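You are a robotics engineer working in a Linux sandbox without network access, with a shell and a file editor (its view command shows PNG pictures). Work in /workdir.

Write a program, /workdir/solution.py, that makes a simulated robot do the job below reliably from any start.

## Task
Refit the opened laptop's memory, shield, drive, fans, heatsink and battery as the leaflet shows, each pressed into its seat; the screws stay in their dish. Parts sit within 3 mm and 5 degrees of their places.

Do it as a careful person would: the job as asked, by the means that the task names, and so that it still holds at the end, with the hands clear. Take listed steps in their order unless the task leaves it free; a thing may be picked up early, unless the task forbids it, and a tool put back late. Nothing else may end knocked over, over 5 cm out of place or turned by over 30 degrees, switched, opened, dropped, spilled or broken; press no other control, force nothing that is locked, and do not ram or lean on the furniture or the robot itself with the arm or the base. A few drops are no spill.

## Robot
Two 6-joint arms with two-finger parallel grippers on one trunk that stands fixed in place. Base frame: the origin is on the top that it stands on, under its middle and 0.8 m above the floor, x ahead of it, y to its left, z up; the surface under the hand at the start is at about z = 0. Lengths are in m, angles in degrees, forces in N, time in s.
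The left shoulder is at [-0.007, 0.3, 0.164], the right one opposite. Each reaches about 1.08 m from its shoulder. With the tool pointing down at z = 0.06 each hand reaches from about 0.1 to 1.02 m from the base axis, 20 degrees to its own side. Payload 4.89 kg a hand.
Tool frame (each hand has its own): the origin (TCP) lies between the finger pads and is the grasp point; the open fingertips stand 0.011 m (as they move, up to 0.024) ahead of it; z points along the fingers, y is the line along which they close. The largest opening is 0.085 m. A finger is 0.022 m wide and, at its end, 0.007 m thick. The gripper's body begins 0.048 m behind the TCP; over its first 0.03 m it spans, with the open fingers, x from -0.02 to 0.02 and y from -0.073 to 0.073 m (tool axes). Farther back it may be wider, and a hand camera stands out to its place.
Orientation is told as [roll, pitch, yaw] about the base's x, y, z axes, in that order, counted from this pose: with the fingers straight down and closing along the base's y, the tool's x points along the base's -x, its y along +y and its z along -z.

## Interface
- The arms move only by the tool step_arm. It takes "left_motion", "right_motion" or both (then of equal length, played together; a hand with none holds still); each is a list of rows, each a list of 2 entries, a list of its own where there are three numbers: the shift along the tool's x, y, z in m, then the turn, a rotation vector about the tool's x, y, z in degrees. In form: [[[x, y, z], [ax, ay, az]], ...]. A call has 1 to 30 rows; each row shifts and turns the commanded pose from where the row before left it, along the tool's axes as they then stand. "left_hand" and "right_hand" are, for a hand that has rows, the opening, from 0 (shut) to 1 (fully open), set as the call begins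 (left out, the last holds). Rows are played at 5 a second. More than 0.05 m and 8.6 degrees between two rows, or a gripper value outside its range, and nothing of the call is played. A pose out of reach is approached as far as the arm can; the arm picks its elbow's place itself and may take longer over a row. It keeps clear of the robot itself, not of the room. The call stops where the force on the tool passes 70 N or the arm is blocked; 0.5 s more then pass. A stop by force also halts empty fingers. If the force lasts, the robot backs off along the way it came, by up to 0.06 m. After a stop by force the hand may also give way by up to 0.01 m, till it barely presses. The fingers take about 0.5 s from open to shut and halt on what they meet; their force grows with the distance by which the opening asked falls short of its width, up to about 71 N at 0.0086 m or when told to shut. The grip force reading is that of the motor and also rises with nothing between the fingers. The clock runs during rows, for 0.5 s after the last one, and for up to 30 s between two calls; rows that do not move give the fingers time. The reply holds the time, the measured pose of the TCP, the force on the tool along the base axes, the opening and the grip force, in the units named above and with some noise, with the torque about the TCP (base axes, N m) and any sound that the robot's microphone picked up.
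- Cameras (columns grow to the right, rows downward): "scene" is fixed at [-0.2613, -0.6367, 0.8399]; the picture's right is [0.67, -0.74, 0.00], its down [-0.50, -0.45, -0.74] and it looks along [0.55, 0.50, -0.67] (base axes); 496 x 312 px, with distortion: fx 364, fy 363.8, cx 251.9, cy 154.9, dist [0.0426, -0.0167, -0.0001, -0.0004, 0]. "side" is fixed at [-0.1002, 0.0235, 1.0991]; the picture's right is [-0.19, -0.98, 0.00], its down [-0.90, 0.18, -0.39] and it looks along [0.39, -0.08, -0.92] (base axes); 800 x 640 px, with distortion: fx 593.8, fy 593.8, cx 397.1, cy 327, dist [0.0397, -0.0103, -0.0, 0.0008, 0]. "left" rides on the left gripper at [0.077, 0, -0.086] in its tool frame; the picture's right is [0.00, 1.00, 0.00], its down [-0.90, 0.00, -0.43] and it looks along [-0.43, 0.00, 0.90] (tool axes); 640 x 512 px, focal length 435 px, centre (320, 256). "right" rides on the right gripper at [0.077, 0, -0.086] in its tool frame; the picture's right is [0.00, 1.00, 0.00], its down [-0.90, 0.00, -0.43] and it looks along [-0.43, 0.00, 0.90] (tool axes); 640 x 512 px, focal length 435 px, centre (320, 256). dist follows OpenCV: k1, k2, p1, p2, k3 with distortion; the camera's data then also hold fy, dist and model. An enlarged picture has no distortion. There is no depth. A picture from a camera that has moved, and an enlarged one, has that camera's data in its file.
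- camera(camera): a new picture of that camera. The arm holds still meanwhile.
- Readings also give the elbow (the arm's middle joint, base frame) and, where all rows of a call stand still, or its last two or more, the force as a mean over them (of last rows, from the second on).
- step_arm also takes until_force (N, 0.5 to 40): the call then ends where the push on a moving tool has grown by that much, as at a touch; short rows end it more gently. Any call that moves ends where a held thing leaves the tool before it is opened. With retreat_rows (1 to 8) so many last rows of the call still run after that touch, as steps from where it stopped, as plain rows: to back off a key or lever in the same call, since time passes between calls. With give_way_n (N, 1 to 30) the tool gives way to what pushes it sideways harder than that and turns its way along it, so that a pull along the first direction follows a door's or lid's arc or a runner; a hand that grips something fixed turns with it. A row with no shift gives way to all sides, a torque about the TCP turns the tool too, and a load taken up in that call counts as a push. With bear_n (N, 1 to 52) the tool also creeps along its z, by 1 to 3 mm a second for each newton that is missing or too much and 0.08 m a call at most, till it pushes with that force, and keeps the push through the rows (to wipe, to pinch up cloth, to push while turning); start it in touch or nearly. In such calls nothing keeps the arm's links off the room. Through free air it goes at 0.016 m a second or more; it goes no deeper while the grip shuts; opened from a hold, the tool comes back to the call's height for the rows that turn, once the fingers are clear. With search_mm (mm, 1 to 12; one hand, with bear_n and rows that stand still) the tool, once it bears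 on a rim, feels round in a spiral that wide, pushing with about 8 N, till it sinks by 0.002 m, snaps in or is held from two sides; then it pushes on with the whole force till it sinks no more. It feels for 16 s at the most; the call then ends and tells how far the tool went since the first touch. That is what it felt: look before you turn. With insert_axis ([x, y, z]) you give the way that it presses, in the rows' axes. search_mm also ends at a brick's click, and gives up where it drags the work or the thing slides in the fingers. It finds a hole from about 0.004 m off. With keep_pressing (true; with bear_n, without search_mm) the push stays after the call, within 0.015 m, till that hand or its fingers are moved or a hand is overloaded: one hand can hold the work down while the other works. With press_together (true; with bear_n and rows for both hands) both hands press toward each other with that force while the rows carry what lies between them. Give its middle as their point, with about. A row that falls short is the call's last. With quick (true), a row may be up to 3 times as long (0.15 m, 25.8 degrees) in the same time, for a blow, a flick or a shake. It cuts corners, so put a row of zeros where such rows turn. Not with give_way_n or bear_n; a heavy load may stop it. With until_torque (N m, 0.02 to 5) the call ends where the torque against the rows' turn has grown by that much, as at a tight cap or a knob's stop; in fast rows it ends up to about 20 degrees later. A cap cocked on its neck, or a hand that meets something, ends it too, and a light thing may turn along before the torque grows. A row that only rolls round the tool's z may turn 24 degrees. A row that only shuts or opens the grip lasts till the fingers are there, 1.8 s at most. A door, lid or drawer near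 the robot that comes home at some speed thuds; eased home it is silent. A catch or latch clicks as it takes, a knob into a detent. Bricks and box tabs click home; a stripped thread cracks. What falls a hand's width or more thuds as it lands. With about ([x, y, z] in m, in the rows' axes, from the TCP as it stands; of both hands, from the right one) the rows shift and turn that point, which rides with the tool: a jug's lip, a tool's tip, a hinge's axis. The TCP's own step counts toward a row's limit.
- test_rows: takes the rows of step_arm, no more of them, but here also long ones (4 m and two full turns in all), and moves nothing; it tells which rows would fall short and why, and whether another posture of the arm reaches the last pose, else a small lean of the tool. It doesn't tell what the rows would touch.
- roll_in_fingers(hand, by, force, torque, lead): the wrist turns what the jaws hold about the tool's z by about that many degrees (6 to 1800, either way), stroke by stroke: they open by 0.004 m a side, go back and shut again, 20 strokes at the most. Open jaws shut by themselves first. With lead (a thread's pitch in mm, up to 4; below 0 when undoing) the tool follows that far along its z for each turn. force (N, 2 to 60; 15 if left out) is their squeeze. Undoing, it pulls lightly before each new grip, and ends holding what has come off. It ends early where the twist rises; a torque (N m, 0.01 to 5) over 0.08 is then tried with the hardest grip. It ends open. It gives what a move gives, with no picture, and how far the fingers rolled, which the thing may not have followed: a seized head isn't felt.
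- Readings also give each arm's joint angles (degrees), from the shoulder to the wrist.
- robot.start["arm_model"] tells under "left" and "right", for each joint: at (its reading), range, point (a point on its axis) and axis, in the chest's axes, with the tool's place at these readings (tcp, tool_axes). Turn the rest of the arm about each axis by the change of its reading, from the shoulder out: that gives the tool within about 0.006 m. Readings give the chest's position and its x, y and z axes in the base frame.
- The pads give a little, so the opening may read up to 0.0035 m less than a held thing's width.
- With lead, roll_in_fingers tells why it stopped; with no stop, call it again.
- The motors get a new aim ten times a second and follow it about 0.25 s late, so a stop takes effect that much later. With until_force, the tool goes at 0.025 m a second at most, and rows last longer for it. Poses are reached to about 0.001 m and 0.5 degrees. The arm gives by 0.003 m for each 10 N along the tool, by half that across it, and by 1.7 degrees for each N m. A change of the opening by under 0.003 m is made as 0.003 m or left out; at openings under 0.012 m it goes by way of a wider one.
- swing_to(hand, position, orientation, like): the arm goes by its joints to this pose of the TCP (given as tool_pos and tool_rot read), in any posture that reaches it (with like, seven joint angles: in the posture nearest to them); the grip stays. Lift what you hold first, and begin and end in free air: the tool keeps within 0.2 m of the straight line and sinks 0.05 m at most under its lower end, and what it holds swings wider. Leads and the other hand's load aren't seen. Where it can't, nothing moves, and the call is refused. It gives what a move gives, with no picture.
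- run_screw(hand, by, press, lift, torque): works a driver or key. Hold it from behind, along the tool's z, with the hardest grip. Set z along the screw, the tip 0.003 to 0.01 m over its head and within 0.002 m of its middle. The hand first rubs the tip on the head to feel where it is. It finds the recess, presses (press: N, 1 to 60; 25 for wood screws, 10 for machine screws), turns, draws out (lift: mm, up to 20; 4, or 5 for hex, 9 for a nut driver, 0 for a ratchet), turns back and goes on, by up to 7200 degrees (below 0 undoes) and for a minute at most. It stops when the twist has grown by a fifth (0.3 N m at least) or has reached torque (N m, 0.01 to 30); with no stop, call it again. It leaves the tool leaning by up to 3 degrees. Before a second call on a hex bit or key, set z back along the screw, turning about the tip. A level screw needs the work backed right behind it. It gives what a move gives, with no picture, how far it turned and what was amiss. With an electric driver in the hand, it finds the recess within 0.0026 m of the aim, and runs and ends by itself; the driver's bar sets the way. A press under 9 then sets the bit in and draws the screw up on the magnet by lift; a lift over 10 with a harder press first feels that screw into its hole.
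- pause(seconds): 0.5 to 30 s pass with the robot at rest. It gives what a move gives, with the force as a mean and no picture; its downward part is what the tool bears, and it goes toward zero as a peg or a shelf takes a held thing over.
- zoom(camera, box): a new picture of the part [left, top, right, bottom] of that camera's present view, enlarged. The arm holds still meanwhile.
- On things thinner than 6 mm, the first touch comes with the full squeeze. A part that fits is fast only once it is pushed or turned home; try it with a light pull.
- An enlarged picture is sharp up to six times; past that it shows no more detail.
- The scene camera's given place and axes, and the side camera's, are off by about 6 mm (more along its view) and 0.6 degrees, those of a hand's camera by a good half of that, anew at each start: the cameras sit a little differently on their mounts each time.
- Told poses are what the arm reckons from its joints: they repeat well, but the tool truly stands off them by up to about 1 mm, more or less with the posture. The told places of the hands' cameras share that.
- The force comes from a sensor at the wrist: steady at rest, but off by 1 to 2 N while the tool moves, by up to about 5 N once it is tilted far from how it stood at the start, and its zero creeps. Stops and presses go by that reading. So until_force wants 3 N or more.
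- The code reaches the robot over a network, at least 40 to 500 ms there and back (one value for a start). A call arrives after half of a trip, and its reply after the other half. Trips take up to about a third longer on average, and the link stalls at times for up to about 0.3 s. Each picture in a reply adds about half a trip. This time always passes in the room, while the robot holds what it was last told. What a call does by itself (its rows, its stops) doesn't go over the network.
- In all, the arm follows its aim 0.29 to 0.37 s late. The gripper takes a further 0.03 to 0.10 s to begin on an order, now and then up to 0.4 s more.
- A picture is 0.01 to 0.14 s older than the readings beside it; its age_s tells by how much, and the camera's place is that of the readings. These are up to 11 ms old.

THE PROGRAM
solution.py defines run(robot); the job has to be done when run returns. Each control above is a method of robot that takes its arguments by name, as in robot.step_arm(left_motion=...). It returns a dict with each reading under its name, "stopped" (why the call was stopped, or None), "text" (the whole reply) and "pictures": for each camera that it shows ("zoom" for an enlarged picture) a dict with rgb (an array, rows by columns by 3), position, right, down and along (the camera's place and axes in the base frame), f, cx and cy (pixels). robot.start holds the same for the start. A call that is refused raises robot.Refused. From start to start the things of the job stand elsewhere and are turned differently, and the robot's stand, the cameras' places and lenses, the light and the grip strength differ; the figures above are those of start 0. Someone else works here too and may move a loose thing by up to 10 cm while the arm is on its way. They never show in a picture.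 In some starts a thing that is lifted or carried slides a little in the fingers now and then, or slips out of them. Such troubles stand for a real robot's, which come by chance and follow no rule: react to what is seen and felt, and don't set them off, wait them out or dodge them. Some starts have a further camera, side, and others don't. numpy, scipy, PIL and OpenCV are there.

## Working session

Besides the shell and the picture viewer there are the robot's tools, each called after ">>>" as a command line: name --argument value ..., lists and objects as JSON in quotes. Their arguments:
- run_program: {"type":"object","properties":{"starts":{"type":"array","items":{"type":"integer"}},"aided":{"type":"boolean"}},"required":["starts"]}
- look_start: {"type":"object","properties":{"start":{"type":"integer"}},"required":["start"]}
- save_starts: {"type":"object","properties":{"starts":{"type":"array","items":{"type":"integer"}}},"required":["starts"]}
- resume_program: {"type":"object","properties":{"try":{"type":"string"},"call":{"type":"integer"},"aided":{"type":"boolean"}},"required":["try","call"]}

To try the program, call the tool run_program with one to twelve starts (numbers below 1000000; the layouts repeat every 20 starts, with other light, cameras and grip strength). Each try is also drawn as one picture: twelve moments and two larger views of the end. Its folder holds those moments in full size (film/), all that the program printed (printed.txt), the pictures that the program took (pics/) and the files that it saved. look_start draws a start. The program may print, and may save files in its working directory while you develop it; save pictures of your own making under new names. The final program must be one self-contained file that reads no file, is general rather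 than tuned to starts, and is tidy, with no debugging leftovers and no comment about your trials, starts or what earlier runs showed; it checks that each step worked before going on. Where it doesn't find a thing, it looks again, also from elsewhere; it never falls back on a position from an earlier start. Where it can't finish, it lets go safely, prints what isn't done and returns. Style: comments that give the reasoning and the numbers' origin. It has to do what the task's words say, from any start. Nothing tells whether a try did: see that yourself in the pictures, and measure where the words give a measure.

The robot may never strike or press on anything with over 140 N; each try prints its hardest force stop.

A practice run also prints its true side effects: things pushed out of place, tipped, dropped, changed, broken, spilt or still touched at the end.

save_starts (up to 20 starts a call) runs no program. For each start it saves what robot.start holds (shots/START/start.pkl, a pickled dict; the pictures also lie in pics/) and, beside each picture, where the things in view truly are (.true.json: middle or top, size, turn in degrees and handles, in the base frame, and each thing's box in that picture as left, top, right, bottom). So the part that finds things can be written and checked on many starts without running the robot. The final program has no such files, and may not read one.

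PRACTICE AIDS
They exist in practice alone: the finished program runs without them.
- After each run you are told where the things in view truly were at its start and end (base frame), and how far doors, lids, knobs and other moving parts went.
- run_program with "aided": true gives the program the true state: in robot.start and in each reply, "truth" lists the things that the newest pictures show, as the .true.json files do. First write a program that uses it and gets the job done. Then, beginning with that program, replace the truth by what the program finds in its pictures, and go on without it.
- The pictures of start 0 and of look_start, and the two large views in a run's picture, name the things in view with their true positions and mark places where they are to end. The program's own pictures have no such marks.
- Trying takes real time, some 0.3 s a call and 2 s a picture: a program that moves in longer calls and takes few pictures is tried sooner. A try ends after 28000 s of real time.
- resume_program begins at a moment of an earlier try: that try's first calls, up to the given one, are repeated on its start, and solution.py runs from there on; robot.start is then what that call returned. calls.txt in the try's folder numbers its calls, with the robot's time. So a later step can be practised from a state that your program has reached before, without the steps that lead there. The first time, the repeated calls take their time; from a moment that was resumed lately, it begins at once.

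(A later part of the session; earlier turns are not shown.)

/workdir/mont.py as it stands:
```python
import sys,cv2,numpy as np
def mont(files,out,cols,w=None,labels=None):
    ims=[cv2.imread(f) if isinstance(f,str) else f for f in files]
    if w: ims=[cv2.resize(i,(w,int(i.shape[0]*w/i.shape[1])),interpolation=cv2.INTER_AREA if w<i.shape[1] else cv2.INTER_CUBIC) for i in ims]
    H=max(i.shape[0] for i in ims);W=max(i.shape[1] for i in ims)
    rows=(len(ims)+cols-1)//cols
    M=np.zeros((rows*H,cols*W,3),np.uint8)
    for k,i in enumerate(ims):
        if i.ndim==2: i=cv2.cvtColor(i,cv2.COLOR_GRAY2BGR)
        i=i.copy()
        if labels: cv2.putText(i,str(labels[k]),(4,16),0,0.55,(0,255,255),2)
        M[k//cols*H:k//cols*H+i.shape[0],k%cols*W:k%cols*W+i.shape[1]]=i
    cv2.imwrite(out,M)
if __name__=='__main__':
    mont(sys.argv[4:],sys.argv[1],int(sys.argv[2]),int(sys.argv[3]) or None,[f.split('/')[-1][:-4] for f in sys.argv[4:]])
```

View /workdir/v/a.png

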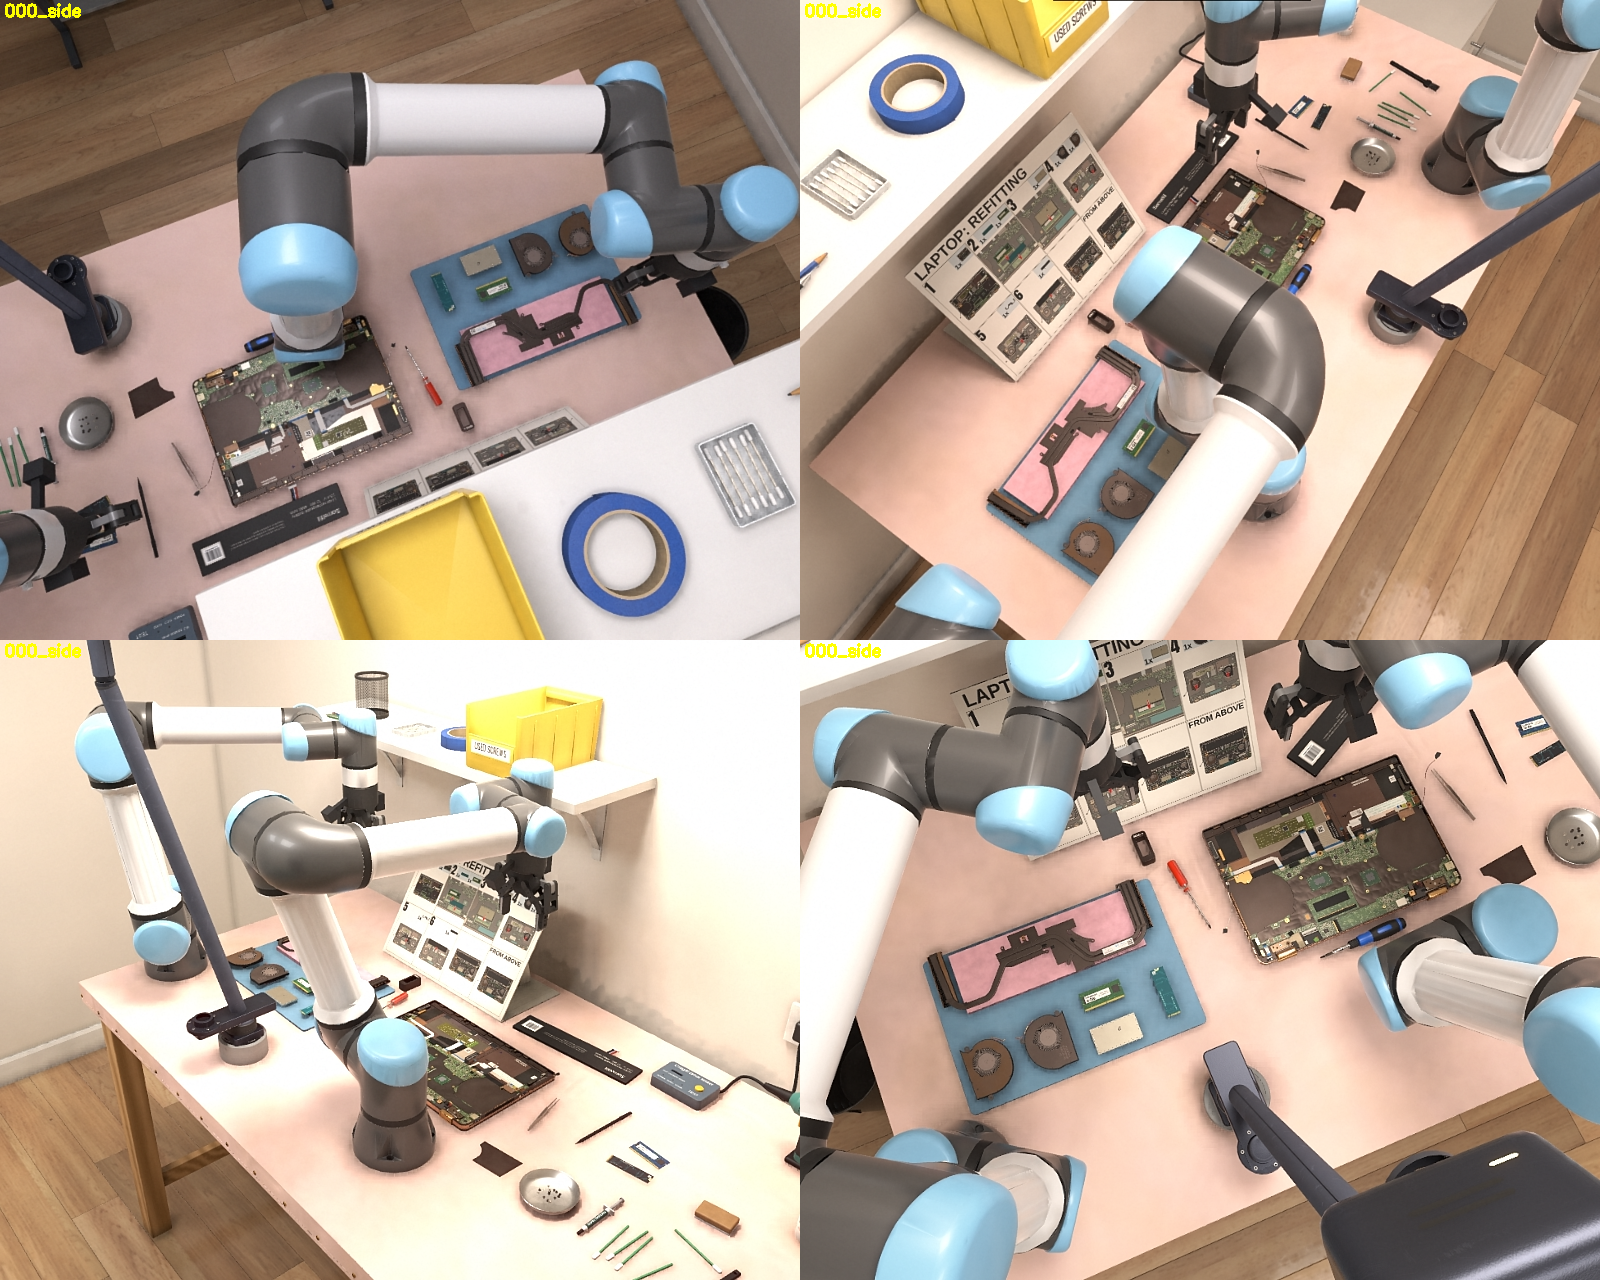

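View /workdir/v/b.png

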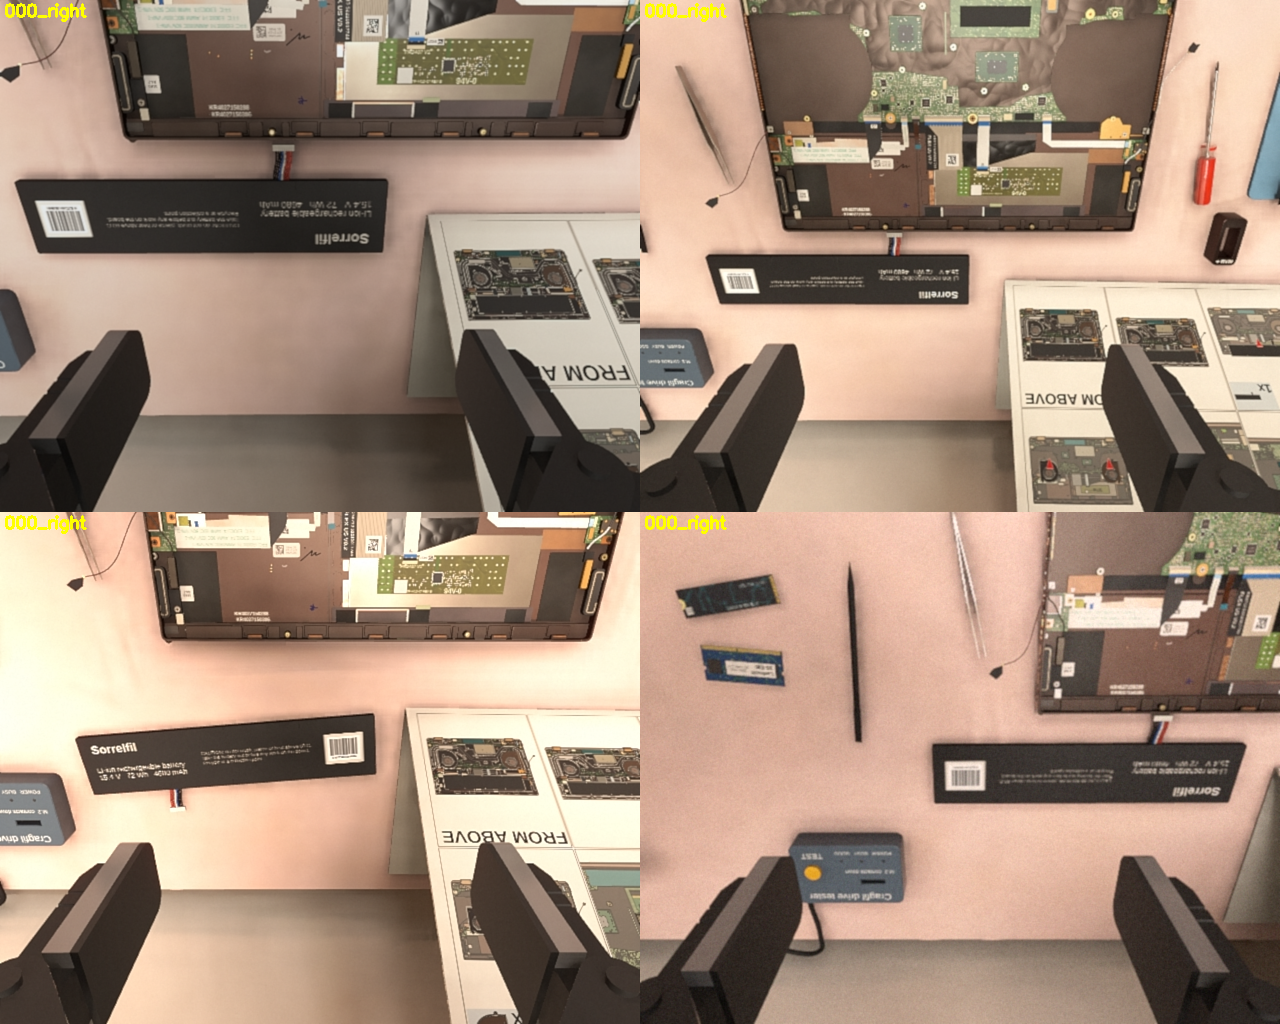

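```bash
cd /workdir; cat > xlib.py <<'E'
import numpy as np, cv2, pickle, os, sys, time
from scipy.spatial.transform import Rotation as Rot
np.set_printoptions(precision=4, suppress=True, linewidth=160)
R0 = np.diag([-1., 1., -1.])
def ori(roll=0, pitch=0, yaw=0):
    return Rot.from_euler('xyz', [roll, pitch, yaw], degrees=True).as_matrix() @ R0
class X:
    def __init__(s, robot):
        s.r = robot; s.last = robot.start; s.n = 0; s.shots = {}
    def pose(s, h):
        return np.array(s.last[h+'_tool_pos'], float), ori(*s.last[h+'_tool_rot'])
    def rows(s, h, p, R, step=0.04, turn=8):
        p0, Ra = s.pose(h)
        rv = Rot.from_matrix(Ra.T @ R).as_rotvec()
        d = np.array(p) - p0
        n = max(1, int(np.ceil(max(np.linalg.norm(d)/step, np.degrees(np.linalg.norm(rv))/turn))))
        out = []
        for i in range(n):
            Ri = Ra @ Rot.from_rotvec(rv*i/n).as_matrix()
            out.append([(Ri.T @ d/n).tolist(), np.degrees(rv/n).tolist()])
        return out
    def step(s, h, rows, grip=None, **kw):
        for i in range(0, len(rows), 30):
            a = {h+'_motion': rows[i:i+30]}
            if grip is not None: a[h+'_hand'] = float(grip)
            s.last = s.r.step_arm(**a, **kw)
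            if s.last['stopped']:
                print('STOP', s.last['stopped']); break
        return s.last
    def go(s, h, p, R=None, grip=None, step=0.04, turn=8, **kw):
        if R is None: R = s.pose(h)[1]
        return s.step(h, s.rows(h, p, R, step, turn), grip, **kw)
    def show(s, h, tag=''):
        l = s.last
        print(tag, 't', l['time_s'], h, l[h+'_tool_pos'], l[h+'_tool_rot'], 'F', l[h+'_contact_force'], 'T', l[h+'_torque'], 'w', l[h+'_grip_width'], l[h+'_grasp_force'], 'stop', l['stopped'], [x for x in l['text'].split('\n') if 'sound' in x or 'hear' in x])
    def pic(s, cam, name, box=None):
        r = s.r.camera(camera=cam) if box is None else s.r.zoom(camera=cam, box=[int(b) for b in box])
        p = r['pictures'][cam if box is None else 'zoom']
        s.shots[name] = dict(p, truth=r.get('truth'), reading={k: v for k, v in r.items() if k not in ('pictures', 'truth')})
        return p
    def save(s):
        pickle.dump(s.shots, open('shots.pkl', 'wb'))
        for k, p in s.shots.items():
            cv2.imwrite('x_'+k+'.png', p['rgb'][..., ::-1])
E
cat > e1.py <<'E'
def run(robot):
    x = X(robot)
    print(os.getcwd(), os.listdir('.'))
    print([m for m in dir(robot) if not m.startswith('_')])
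    r = x.go('left', [0.30, -0.05, 0.30], ori(0, -35, 0))
    print(r['text']); print(r.keys(), r['pictures'].keys())
    x.pic('left', 'leaf')
    print(x.shots['leaf']['reading']['text'])
    for i,(a,b) in enumerate([(60,60),(320,60),(60,250),(320,250)]):
        x.pic('left', 'leaf%d'%i, [a,b,a+260,b+208])
    print(x.shots['leaf0']['reading']['text'])
    x.go('left', [0.33, 0.175, 0.25], ori(0, 25.5, 0)); x.show('left')
    x.pic('left', 'rest')
    x.go('right', [0.36, -0.3, 0.22], ori(0, 25.5, 0)); x.show('right')
    x.pic('right', 'lap')
    x.save()
E
cat xlib.py e1.py > solution.py
```

```text
(no output)
```

>>> run_program --starts '[4]' --aided true

```text
start 4: the program ran to its end; ended at 7 s after 10 calls; force stops 0; side effects: none; picture: runs/003_start4/film.png
truly, at the start (base frame, m): memory module middle [0.235, 0.12, 0.016], turned -90.0 degrees; memory shield middle [0.17, 0.12, 0.013], turned -90.0 degrees; teal ssd middle [0.203, 0.025, 0.016], turned 0.0 degrees; brown cooling fan middle [0.191, 0.317, 0.018], turned -90.0 degrees; black cooling fan middle [0.195, 0.227, 0.018], turned -90.0 degrees; heatsink middle [0.342, 0.181, 0.016], turned -90.0 degrees; laptop battery middle [0.474, -0.43, 0.005], turned -90.0 degrees; keyboard ribbon cable middle [0.338, -0.314, 0.009], turned to -0.0 degrees (shut 0.0, open 50.0); sensor ribbon cable middle [0.327, -0.35, 0.01], turned to -0.0 degrees (shut 0.0, open 50.0); backlight ribbon cable middle [0.326, -0.339, 0.01], turned to -0.0 degrees (shut 0.0, open 50.0); usb board ribbon cable middle [0.331, -0.38, 0.009], turned to -0.0 degrees (shut 0.0, open 50.0); red antenna lead middle [0.362, -0.503, 0.045], turned to 150.0 degrees (shut 0.0, open 150.0); touchpad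 ribbon cable middle [0.338, -0.276, 0.009], turned to -0.0 degrees (shut 0.0, open 50.0); keyboard connector latch middle [0.314, -0.314, 0.012], turned to -0.0 degrees (shut 0.0, open 90.0); laptop lid middle [0.299, -0.3, 0.003], turned to -0.0 degrees (shut 0.0, open 135.0); opened laptop middle [0.298, -0.3, 0.012], turned -90.0 degrees
truly, at the end (base frame, m): memory module middle [0.235, 0.12, 0.016], turned -90.0 degrees; memory shield middle [0.17, 0.12, 0.013], turned -90.0 degrees; teal ssd middle [0.203, 0.025, 0.016], turned 0.0 degrees; brown cooling fan middle [0.191, 0.317, 0.018], turned -90.0 degrees; black cooling fan middle [0.195, 0.227, 0.018], turned -90.0 degrees; heatsink middle [0.342, 0.181, 0.016], turned -90.0 degrees; laptop battery middle [0.474, -0.43, 0.005], turned -90.0 degrees; keyboard ribbon cable middle [0.338, -0.314, 0.009], turned to -0.0 degrees (shut 0.0, open 50.0); touchpad ribbon cable middle [0.338, -0.276, 0.009], turned to -0.0 degrees (shut 0.0, open 50.0); keyboard connector latch middle [0.314, -0.314, 0.012], turned to -0.0 degrees (shut 0.0, open 90.0); touchpad connector latch middle [0.314, -0.276, 0.012], turned to -0.0 degrees (shut 0.0, open 90.0); backlight ribbon cable middle [0.326, -0.339, 0.01], turned to -0.0 degrees (shut 0.0, open 50.0); backlight connector latch middle [0.315, -0.339, 0.012], turned to -0.0 degrees (shut 0.0, open 90.0); sensor ribbon cable middle [0.327, -0.35, 0.01], turned to -0.0 degrees (shut 0.0, open 50.0); sensor connector latch middle [0.315, -0.35, 0.012], turned to -0.0 degrees (shut 0.0, open 90.0); opened laptop middle [0.298, -0.3, 0.012], turned -90.0 degrees
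truly, parts that move: keyboard ribbon cable turns from 0 (shut) to 50 (open) degrees: -0 at the start, -0 to -0 on the way, -0 at the end; sensor ribbon cable turns from 0 (shut) to 50 (open) degrees: -0 at the start, -0 to -0 on the way, -0 at the end; backlight ribbon cable turns from 0 (shut) to 50 (open) degrees: -0 at the start, -0 to -0 on the way, -0 at the end; usb board ribbon cable turns from 0 (shut) to 50 (open) degrees: -0 at the start, -0 to -0 on the way, -0 at the end; red antenna lead turns from 0 (shut) to 150 (open) degrees: 150 at the start, 150 to 150 on the way, 150 at the end; touchpad ribbon cable turns from 0 (shut) to 50 (open) degrees: -0 at the start, -0 to -0 on the way, -0 at the end; keyboard connector latch turns from 0 (shut) to 90 (open) degrees: -0 at the start, -0 to -0 on the way, -0 at the end; laptop lid turns from 0 (shut) to 135 (open) degrees: -0 at the start, -0 to -0 on the way, -0 at the end
/workdir/runs/003_start4 ['.link', 'solution.py', 'printed.txt', 'pics']
['Refused', 'start']
time_s: 1.9
left_tool_pos: [0.2993, -0.0502, 0.3003]
left_tool_rot: [0.0, -35.2, -0.1]
left_contact_force: [-0.3, 0.4, -1.1]
left_torque: [-0.13, -0.1, -0.04]
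left_grip_width: 0.0853
left_grasp_force: 0.0
left_joint angles: [61.8, -0.8, 0.0, 109.0, 126.7, 120.5, 56.6]
left_elbow: [0.0509, 0.4219, 0.5889]
right_tool_pos: [0.4406, -0.3468, 0.2462]
right_tool_rot: [0.1, 0.0, -0.1]
right_contact_force: [0.1, 0.1, 0.1]
right_torque: [-0.01, 0.01, 0.0]
right_grip_width: 0.0853
right_grasp_force: 0.1
right_joint angles: [-9.4, -16.2, 0.0, 118.6, 102.3, 89.9, -9.3]
right_elbow: [-0.0561, -0.3939, 0.572]
left joints allow a turn about the tool's z of: [230.0, -110.0]
chest position: [0.0001, 0.0001, 0.1641]
chest axes: [[1.0, 0.0, 0.0], [0.0, 1.0, 0.0], [0.0, 0.0, 1.0]]
head pan, tilt: [-3.3, 63.2]
dict_keys(['stopped', 'text', 'time_s', 'left_tool_pos', 'left_tool_rot', 'left_contact_force', 'left_torque', 'left_grip_width', 'left_grasp_force', 'left_joint angles', 'left_elbow', 'right_tool_pos', 'right_tool_rot', 'right_contact_force', 'right_torque', 'right_grip_width', 'right_grasp_force', 'right_joint angles', 'right_elbow', "left joints allow a turn about the tool's z of", 'chest position', 'chest axes', 'head pan, tilt', 'truth', 'pictures']) dict_keys([])
taken
2.46 times; it has an f, cx and cy of its own
 t 5.3 left [0.3296, 0.1755, 0.2503] [-0.3, 25.5, 0.0] F [0.6, -0.7, -0.3] T [0.14, 0.12, -0.04] w 0.0853 0.0 stop None []
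 t 7.1 right [0.36, -0.3006, 0.2202] [-0.4, 25.5, -0.2] F [-0.3, -0.6, 0.5] T [0.09, -0.07, -0.02] w 0.0853 0.2 stop None []
```

```bash
cd /workdir/runs/003_start4; ls . pics film; cat calls.txt | cut -c1-200; cd /workdir; python3 mont.py v/a.png 2 0 runs/003_start4/x_leaf{0,1,2,3}.png;  python3 mont.py v/b.png 2 0 runs/003_start4/x_{leaf,rest,lap}.png
```

```text
.:
calls.txt
film
film.png
pics
printed.txt
shots.pkl
solution.py
x_lap.png
x_leaf.png
x_leaf0.png
x_leaf1.png
x_leaf2.png
x_leaf3.png
x_rest.png

film:
00_0s.png
01_0s.png
02_0s.png
03_5s.png
04_5s.png
05_5s.png
06_5s.png
07_5s.png
08_5s.png
09_7s.png
10_7s.png
11_7s.png

pics:
000_left.json
000_left.png
000_right.json
000_right.png
000_scene.json
000_scene.png
000_side.json
000_side.png
002_left.json
002_left.png
003_zoom.json
003_zoom.png
004_zoom.json
004_zoom.png
005_zoom.json
005_zoom.png
006_zoom.json
006_zoom.png
009_left.json
009_left.png
011_right.json
011_right.png
1 1.9 s step_arm
2 2.0 s camera
3 2.2 s zoom
4 2.5 s zoom
5 2.7 s zoom
6 2.9 s zoom
7 5.3 s step_arm
8 5.5 s camera
9 7.1 s step_arm
10 7.2 s camera
```

View /workdir/v/b.png

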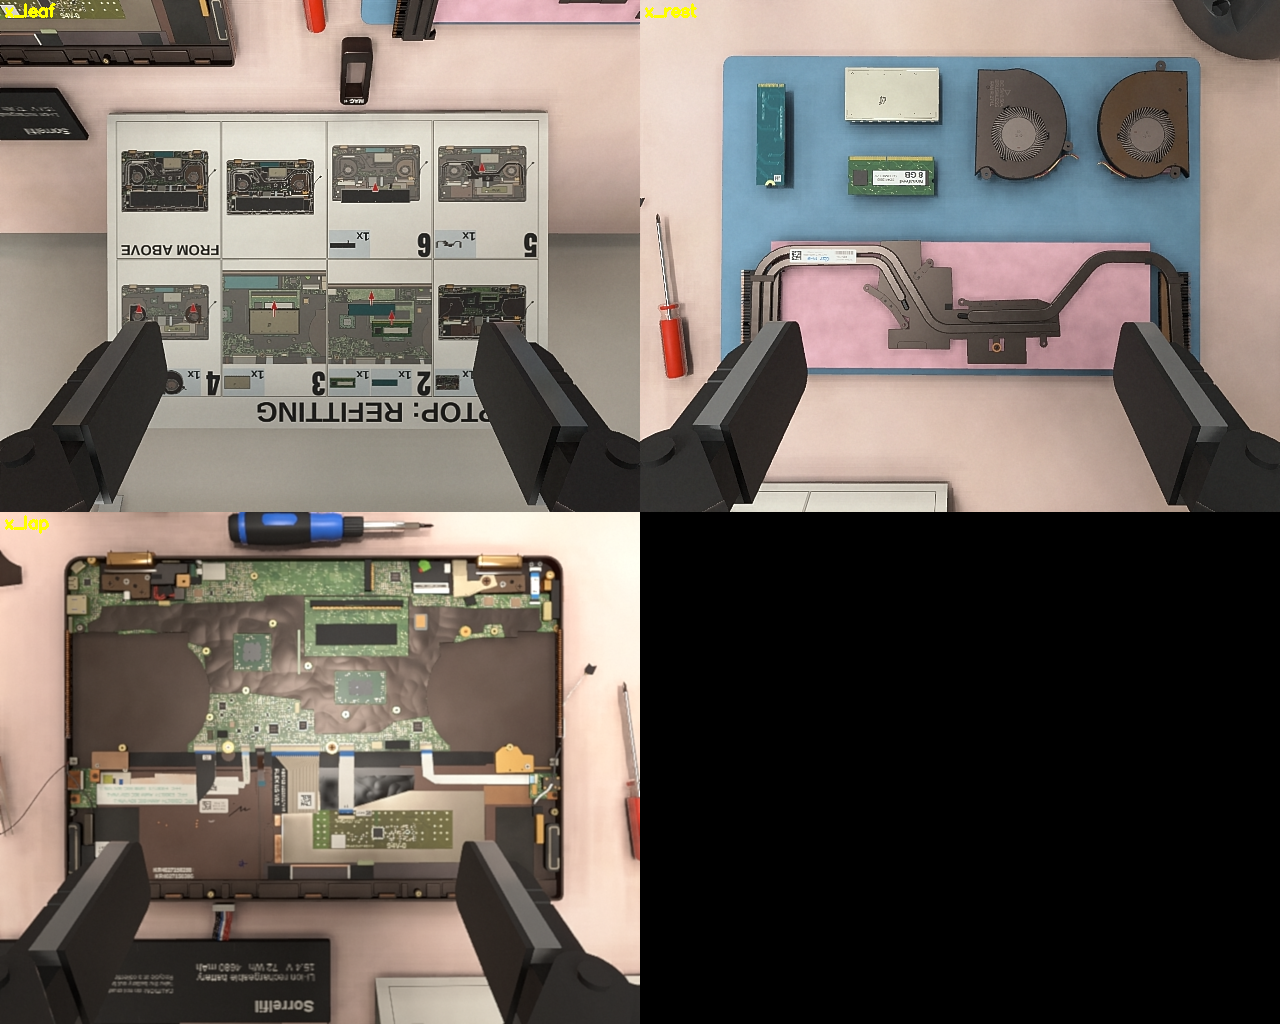

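View /workdir/runs/003_start4/film.png

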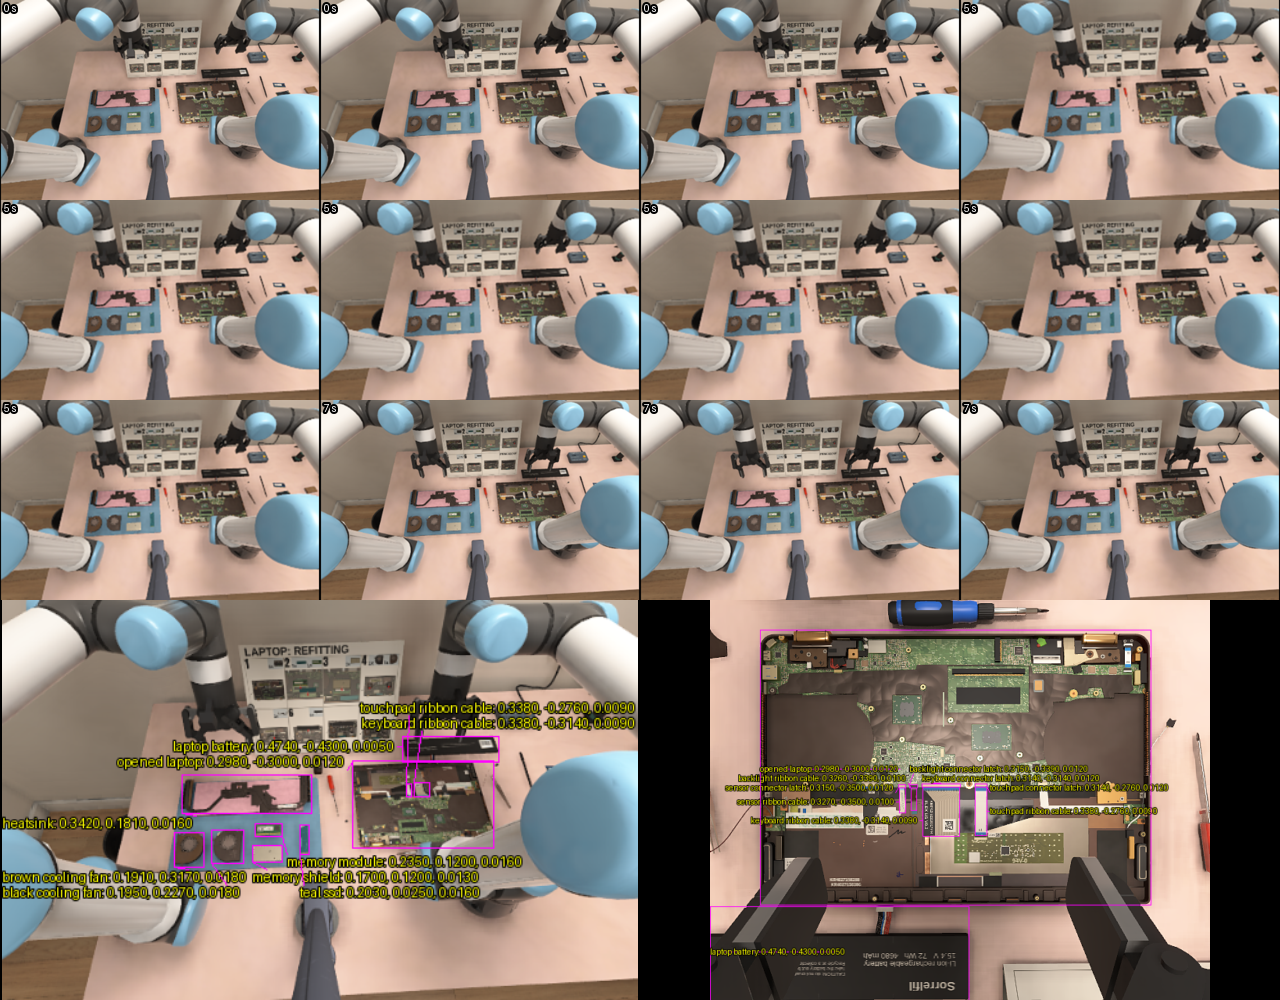

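```bash
cd /workdir; cat >> xlib.py <<'E'
def proj(p, P):
    d = np.asarray(P, float) - p['position']
    z = d @ p['along']
    return np.stack([p['cx'] + p['f']*(d @ p['right'])/z, p['cy'] + p['f']*(d @ p['down'])/z], -1)
CAM = np.array([0.077, 0, -0.086]); ALONG = np.array([-0.43, 0, 0.903])
def lookpose(P, R, dist):
    return np.array(P) - R @ (CAM + ALONG*dist)
def zoomat(x, h, name, P, k=6):
    p, R = x.pose(h)
    c = dict(position=p+R@CAM, along=R@ALONG, right=R[:,1], down=R@np.array([-0.903,0,-0.43]), f=435.1, cx=320, cy=256)
    u, v = proj(c, P)
    w, hh = 640/k, 512/k
    u = np.clip(u, w/2, 640-w/2); v = np.clip(v, hh/2, 512-hh/2)
    return x.pic(h, name, [round(u-w/2), round(v-hh/2), round(u+w/2), round(v+hh/2)])
E
cat > e2.py <<'E'
def run(robot):
    x = X(robot)
    x.go('left', [0.30, -0.05, 0.30], ori(0, -35, 0))
    cols = [116,221,327,432,539]
    for i in range(4):
        x.pic('left', 'leafB%d'%i, [cols[i], 130, cols[i]+107, 130+86])
    x.go('left', [0.34, -0.05, 0.37], ori(0, -35, 0))
    x.pic('left', 'leaf')
    for i in range(4):
        x.pic('left', 'leafA%d'%i, [cols[i], 185, cols[i]+107, 185+86])
    x.go('left', [0.34, 0.1, 0.3], ori(0, 0, 0))
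    parts = dict(mem=[0.235,0.12,0.016], shield=[0.17,0.12,0.013], ssd=[0.203,0.025,0.016], fanbr=[0.191,0.317,0.018], fanbl=[0.195,0.227,0.018],
                 hsR=[0.342,0.06,0.016], hsM=[0.342,0.18,0.016], hsL=[0.342,0.3,0.016])
    R = ori(0, 25.5, 0)
    x.go('left', lookpose([0.265,0.175,0.015], R, 0.33), R)
    x.pic('left', 'rest')
    for n, P in parts.items():
        zoomat(x, 'left', 'top_'+n, P, 4)
    # from the robot's side, flat
    R = ori(0, -25, 0)
    x.go('left', lookpose([0.265,0.175,0.015], R, 0.33), R); x.show('left')
    x.pic('left', 'rest_near')
    for n, P in parts.items():
        zoomat(x, 'left', 'near_'+n, P, 4)
    R = ori(50, 25.5, 0)
    R = Rot.from_euler('x', -50, degrees=True).as_matrix() @ ori(0, 25.5, 0)
    x.go('left', lookpose([0.265,0.175,0.015], R, 0.33), R); x.show('left')
    x.pic('left', 'rest_left')
    for n, P in parts.items():
        zoomat(x, 'left', 'left_'+n, P, 4)
    R = ori(0, 25.5, 0)
    x.go('right', lookpose([0.32,-0.3,0.012], R, 0.33), R); x.show('right')
    x.pic('right', 'lap')
    for i, xx in enumerate([0.21, 0.29, 0.38]):
        for j, yy in enumerate([-0.43,-0.345,-0.255,-0.17]):
            zoomat(x, 'right', 'lap%d%d'%(i,j), [xx,yy,0.012], 4)
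    x.save()
E
cat xlib.py e2.py > solution.py
```

```text
(no output)
```

>>> run_program --starts '[4]' --aided true

```text
start 4: the program ran to its end; ended at 22 s after 56 calls; force stops 0; side effects: none; picture: runs/004_start4/film.png
truly, at the start (base frame, m): memory module middle [0.235, 0.12, 0.016], turned -90.0 degrees; memory shield middle [0.17, 0.12, 0.013], turned -90.0 degrees; teal ssd middle [0.203, 0.025, 0.016], turned 0.0 degrees; brown cooling fan middle [0.191, 0.317, 0.018], turned -90.0 degrees; black cooling fan middle [0.195, 0.227, 0.018], turned -90.0 degrees; heatsink middle [0.342, 0.181, 0.016], turned -90.0 degrees; laptop battery middle [0.474, -0.43, 0.005], turned -90.0 degrees; keyboard ribbon cable middle [0.338, -0.314, 0.009], turned to -0.0 degrees (shut 0.0, open 50.0); sensor ribbon cable middle [0.327, -0.35, 0.01], turned to -0.0 degrees (shut 0.0, open 50.0); backlight ribbon cable middle [0.326, -0.339, 0.01], turned to -0.0 degrees (shut 0.0, open 50.0); usb board ribbon cable middle [0.331, -0.38, 0.009], turned to -0.0 degrees (shut 0.0, open 50.0); red antenna lead middle [0.362, -0.503, 0.045], turned to 150.0 degrees (shut 0.0, open 150.0); touchpad ribbon cable middle [0.338, -0.276, 0.009], turned to -0.0 degrees (shut 0.0, open 50.0); keyboard connector latch middle [0.314, -0.314, 0.012], turned to -0.0 degrees (shut 0.0, open 90.0); laptop lid middle [0.299, -0.3, 0.003], turned to -0.0 degrees (shut 0.0, open 135.0); opened laptop middle [0.298, -0.3, 0.012], turned -90.0 degrees
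truly, at the end (base frame, m): memory module middle [0.235, 0.12, 0.016], turned -90.0 degrees; memory shield middle [0.17, 0.12, 0.013], turned -90.0 degrees; teal ssd middle [0.203, 0.025, 0.016], turned 0.0 degrees; brown cooling fan middle [0.191, 0.317, 0.018], turned -90.0 degrees; black cooling fan middle [0.195, 0.227, 0.018], turned -90.0 degrees; heatsink middle [0.342, 0.181, 0.016], turned -90.0 degrees; laptop battery middle [0.474, -0.43, 0.005], turned -90.0 degrees; right fan wheel middle [0.203, 0.22, 0.018], turned to -0.0 degrees (shut 0.0, open 360.0); left fan wheel middle [0.203, 0.32, 0.018], turned to 0.0 degrees (shut 0.0, open 360.0); laptop parts rest middle [0.265, 0.175, 0.008], turned -90.0 degrees; keyboard ribbon cable middle [0.338, -0.314, 0.009], turned to -0.0 degrees (shut 0.0, open 50.0); keyboard connector latch middle [0.314, -0.314, 0.012], turned to -0.0 degrees (shut 0.0, open 90.0); touchpad ribbon cable middle [0.338, -0.276, 0.009], turned to -0.0 degrees (shut 0.0, open 50.0); touchpad connector latch middle [0.314, -0.276, 0.012], turned to -0.0 degrees (shut 0.0, open 90.0); backlight connector latch middle [0.315, -0.339, 0.012], turned to -0.0 degrees (shut 0.0, open 90.0); backlight ribbon cable middle [0.326, -0.339, 0.01], turned to -0.0 degrees (shut 0.0, open 50.0)
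truly, parts that move: keyboard ribbon cable turns from 0 (shut) to 50 (open) degrees: -0 at the start, -0 to -0 on the way, -0 at the end; sensor ribbon cable turns from 0 (shut) to 50 (open) degrees: -0 at the start, -0 to -0 on the way, -0 at the end; backlight ribbon cable turns from 0 (shut) to 50 (open) degrees: -0 at the start, -0 to -0 on the way, -0 at the end; usb board ribbon cable turns from 0 (shut) to 50 (open) degrees: -0 at the start, -0 to -0 on the way, -0 at the end; red antenna lead turns from 0 (shut) to 150 (open) degrees: 150 at the start, 150 to 150 on the way, 150 at the end; touchpad ribbon cable turns from 0 (shut) to 50 (open) degrees: -0 at the start, -0 to -0 on the way, -0 at the end; keyboard connector latch turns from 0 (shut) to 90 (open) degrees: -0 at the start, -0 to -0 on the way, -0 at the end; laptop lid turns from 0 (shut) to 135 (open) degrees: -0 at the start, -0 to -0 on the way, -0 at the end
 t 12.7 left [0.1167, 0.1755, 0.1804] [0.3, -25.0, 0.1] F [0.4, -0.2, -0.9] T [-0.02, -0.03, 0.03] w 0.0853 0.0 stop None []
 t 16.0 left [0.1617, 0.2162, 0.1734] [-11.8, -13.4, -1.8] F [1.0, -0.9, -1.0] T [0.08, 0.06, -0.03] w 0.0853 0.0 stop None []
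 t 19.4 right [0.3534, -0.3006, 0.2318] [0.0, 25.2, 0.0] F [-0.2, -0.5, 0.4] T [0.08, -0.04, 0.01] w 0.0853 0.1 stop None []
```

```bash
cd /workdir; cat > rm.py <<'E'
import sys,cv2
from mont import mont
# montage of pictures turned by 180 degrees
mont([cv2.imread(f)[::-1,::-1] for f in sys.argv[4:]],sys.argv[1],int(sys.argv[2]),int(sys.argv[3]) or None,[f.split('/')[-1][:-4] for f in sys.argv[4:]])
E
python3 rm.py v/a.png 2 0 runs/004_start4/x_leafA{3,2,1,0}.png;  python3 rm.py v/b.png 2 0 runs/004_start4/x_leafB{3,2,1,0}.png
```

```text
(no output)
```

View /workdir/v/a.png

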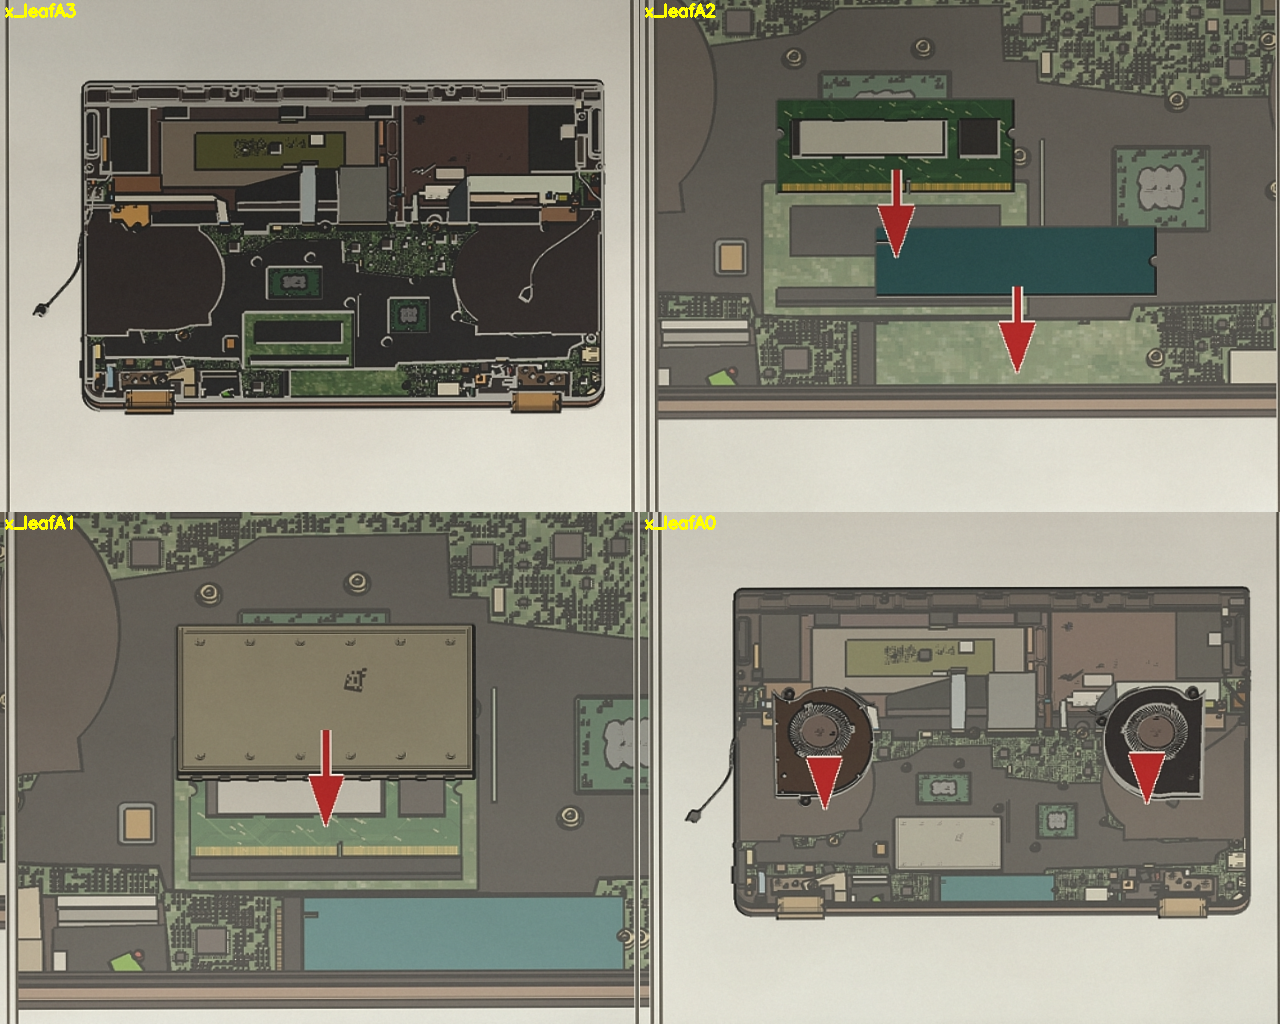

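View /workdir/v/b.png

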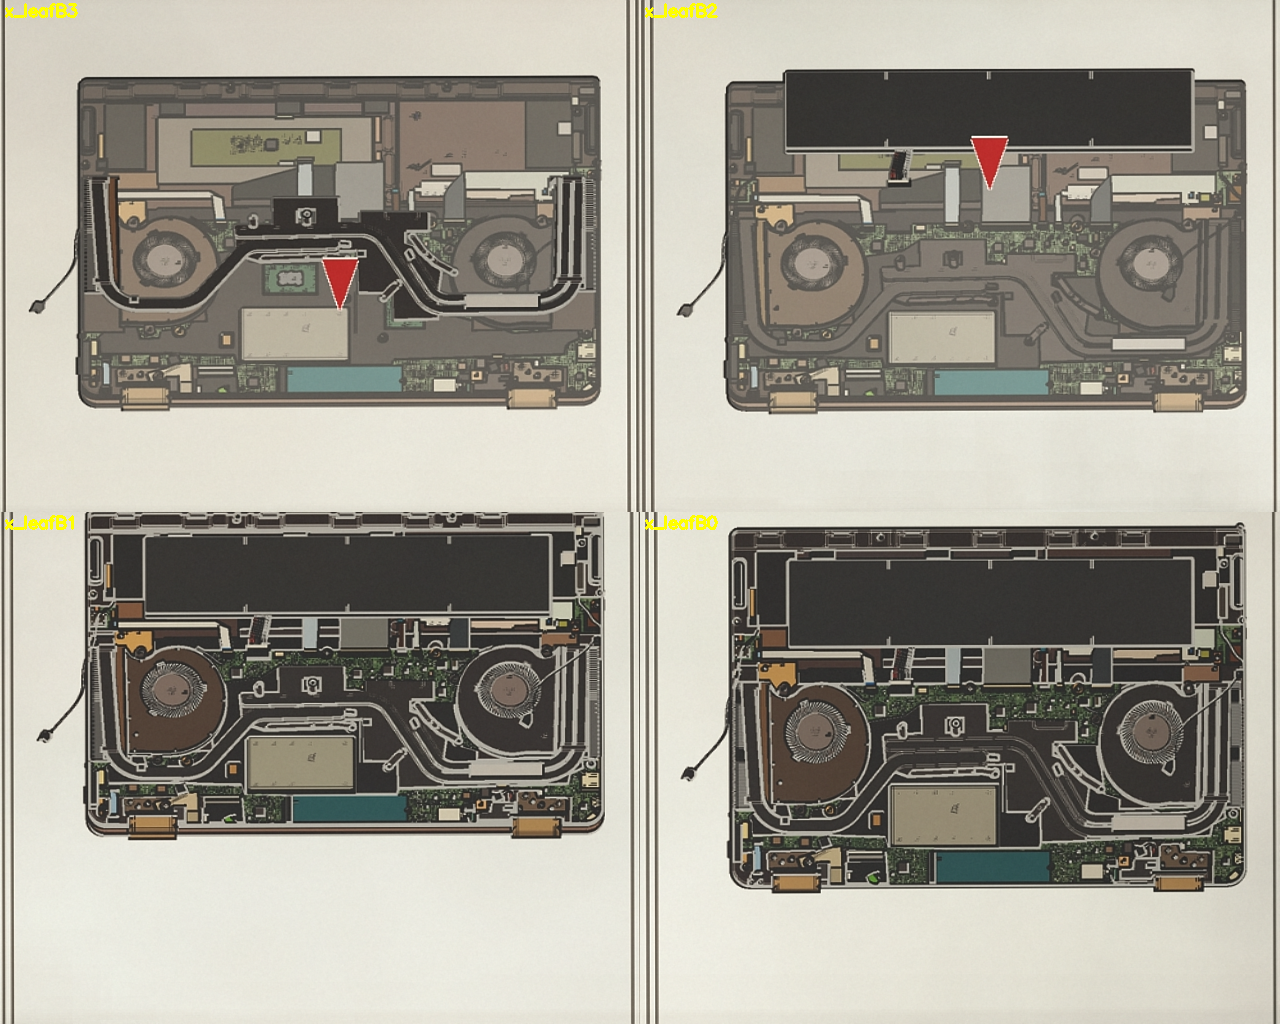

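```bash
cd /workdir; python3 rm.py v/a.png 3 0 runs/004_start4/x_top_{mem,ssd,shield,fanbr,fanbl}.png runs/004_start4/x_rest.png;  python3 rm.py v/b.png 3 0 runs/004_start4/x_{top,near}_hs{L,M,R}.png; python3 rm.py v/c.png 3 0 runs/004_start4/x_near_{mem,ssd,shield,fanbr,fanbl}.png runs/004_start4/x_rest_near.png
```

```text
(no output)
```

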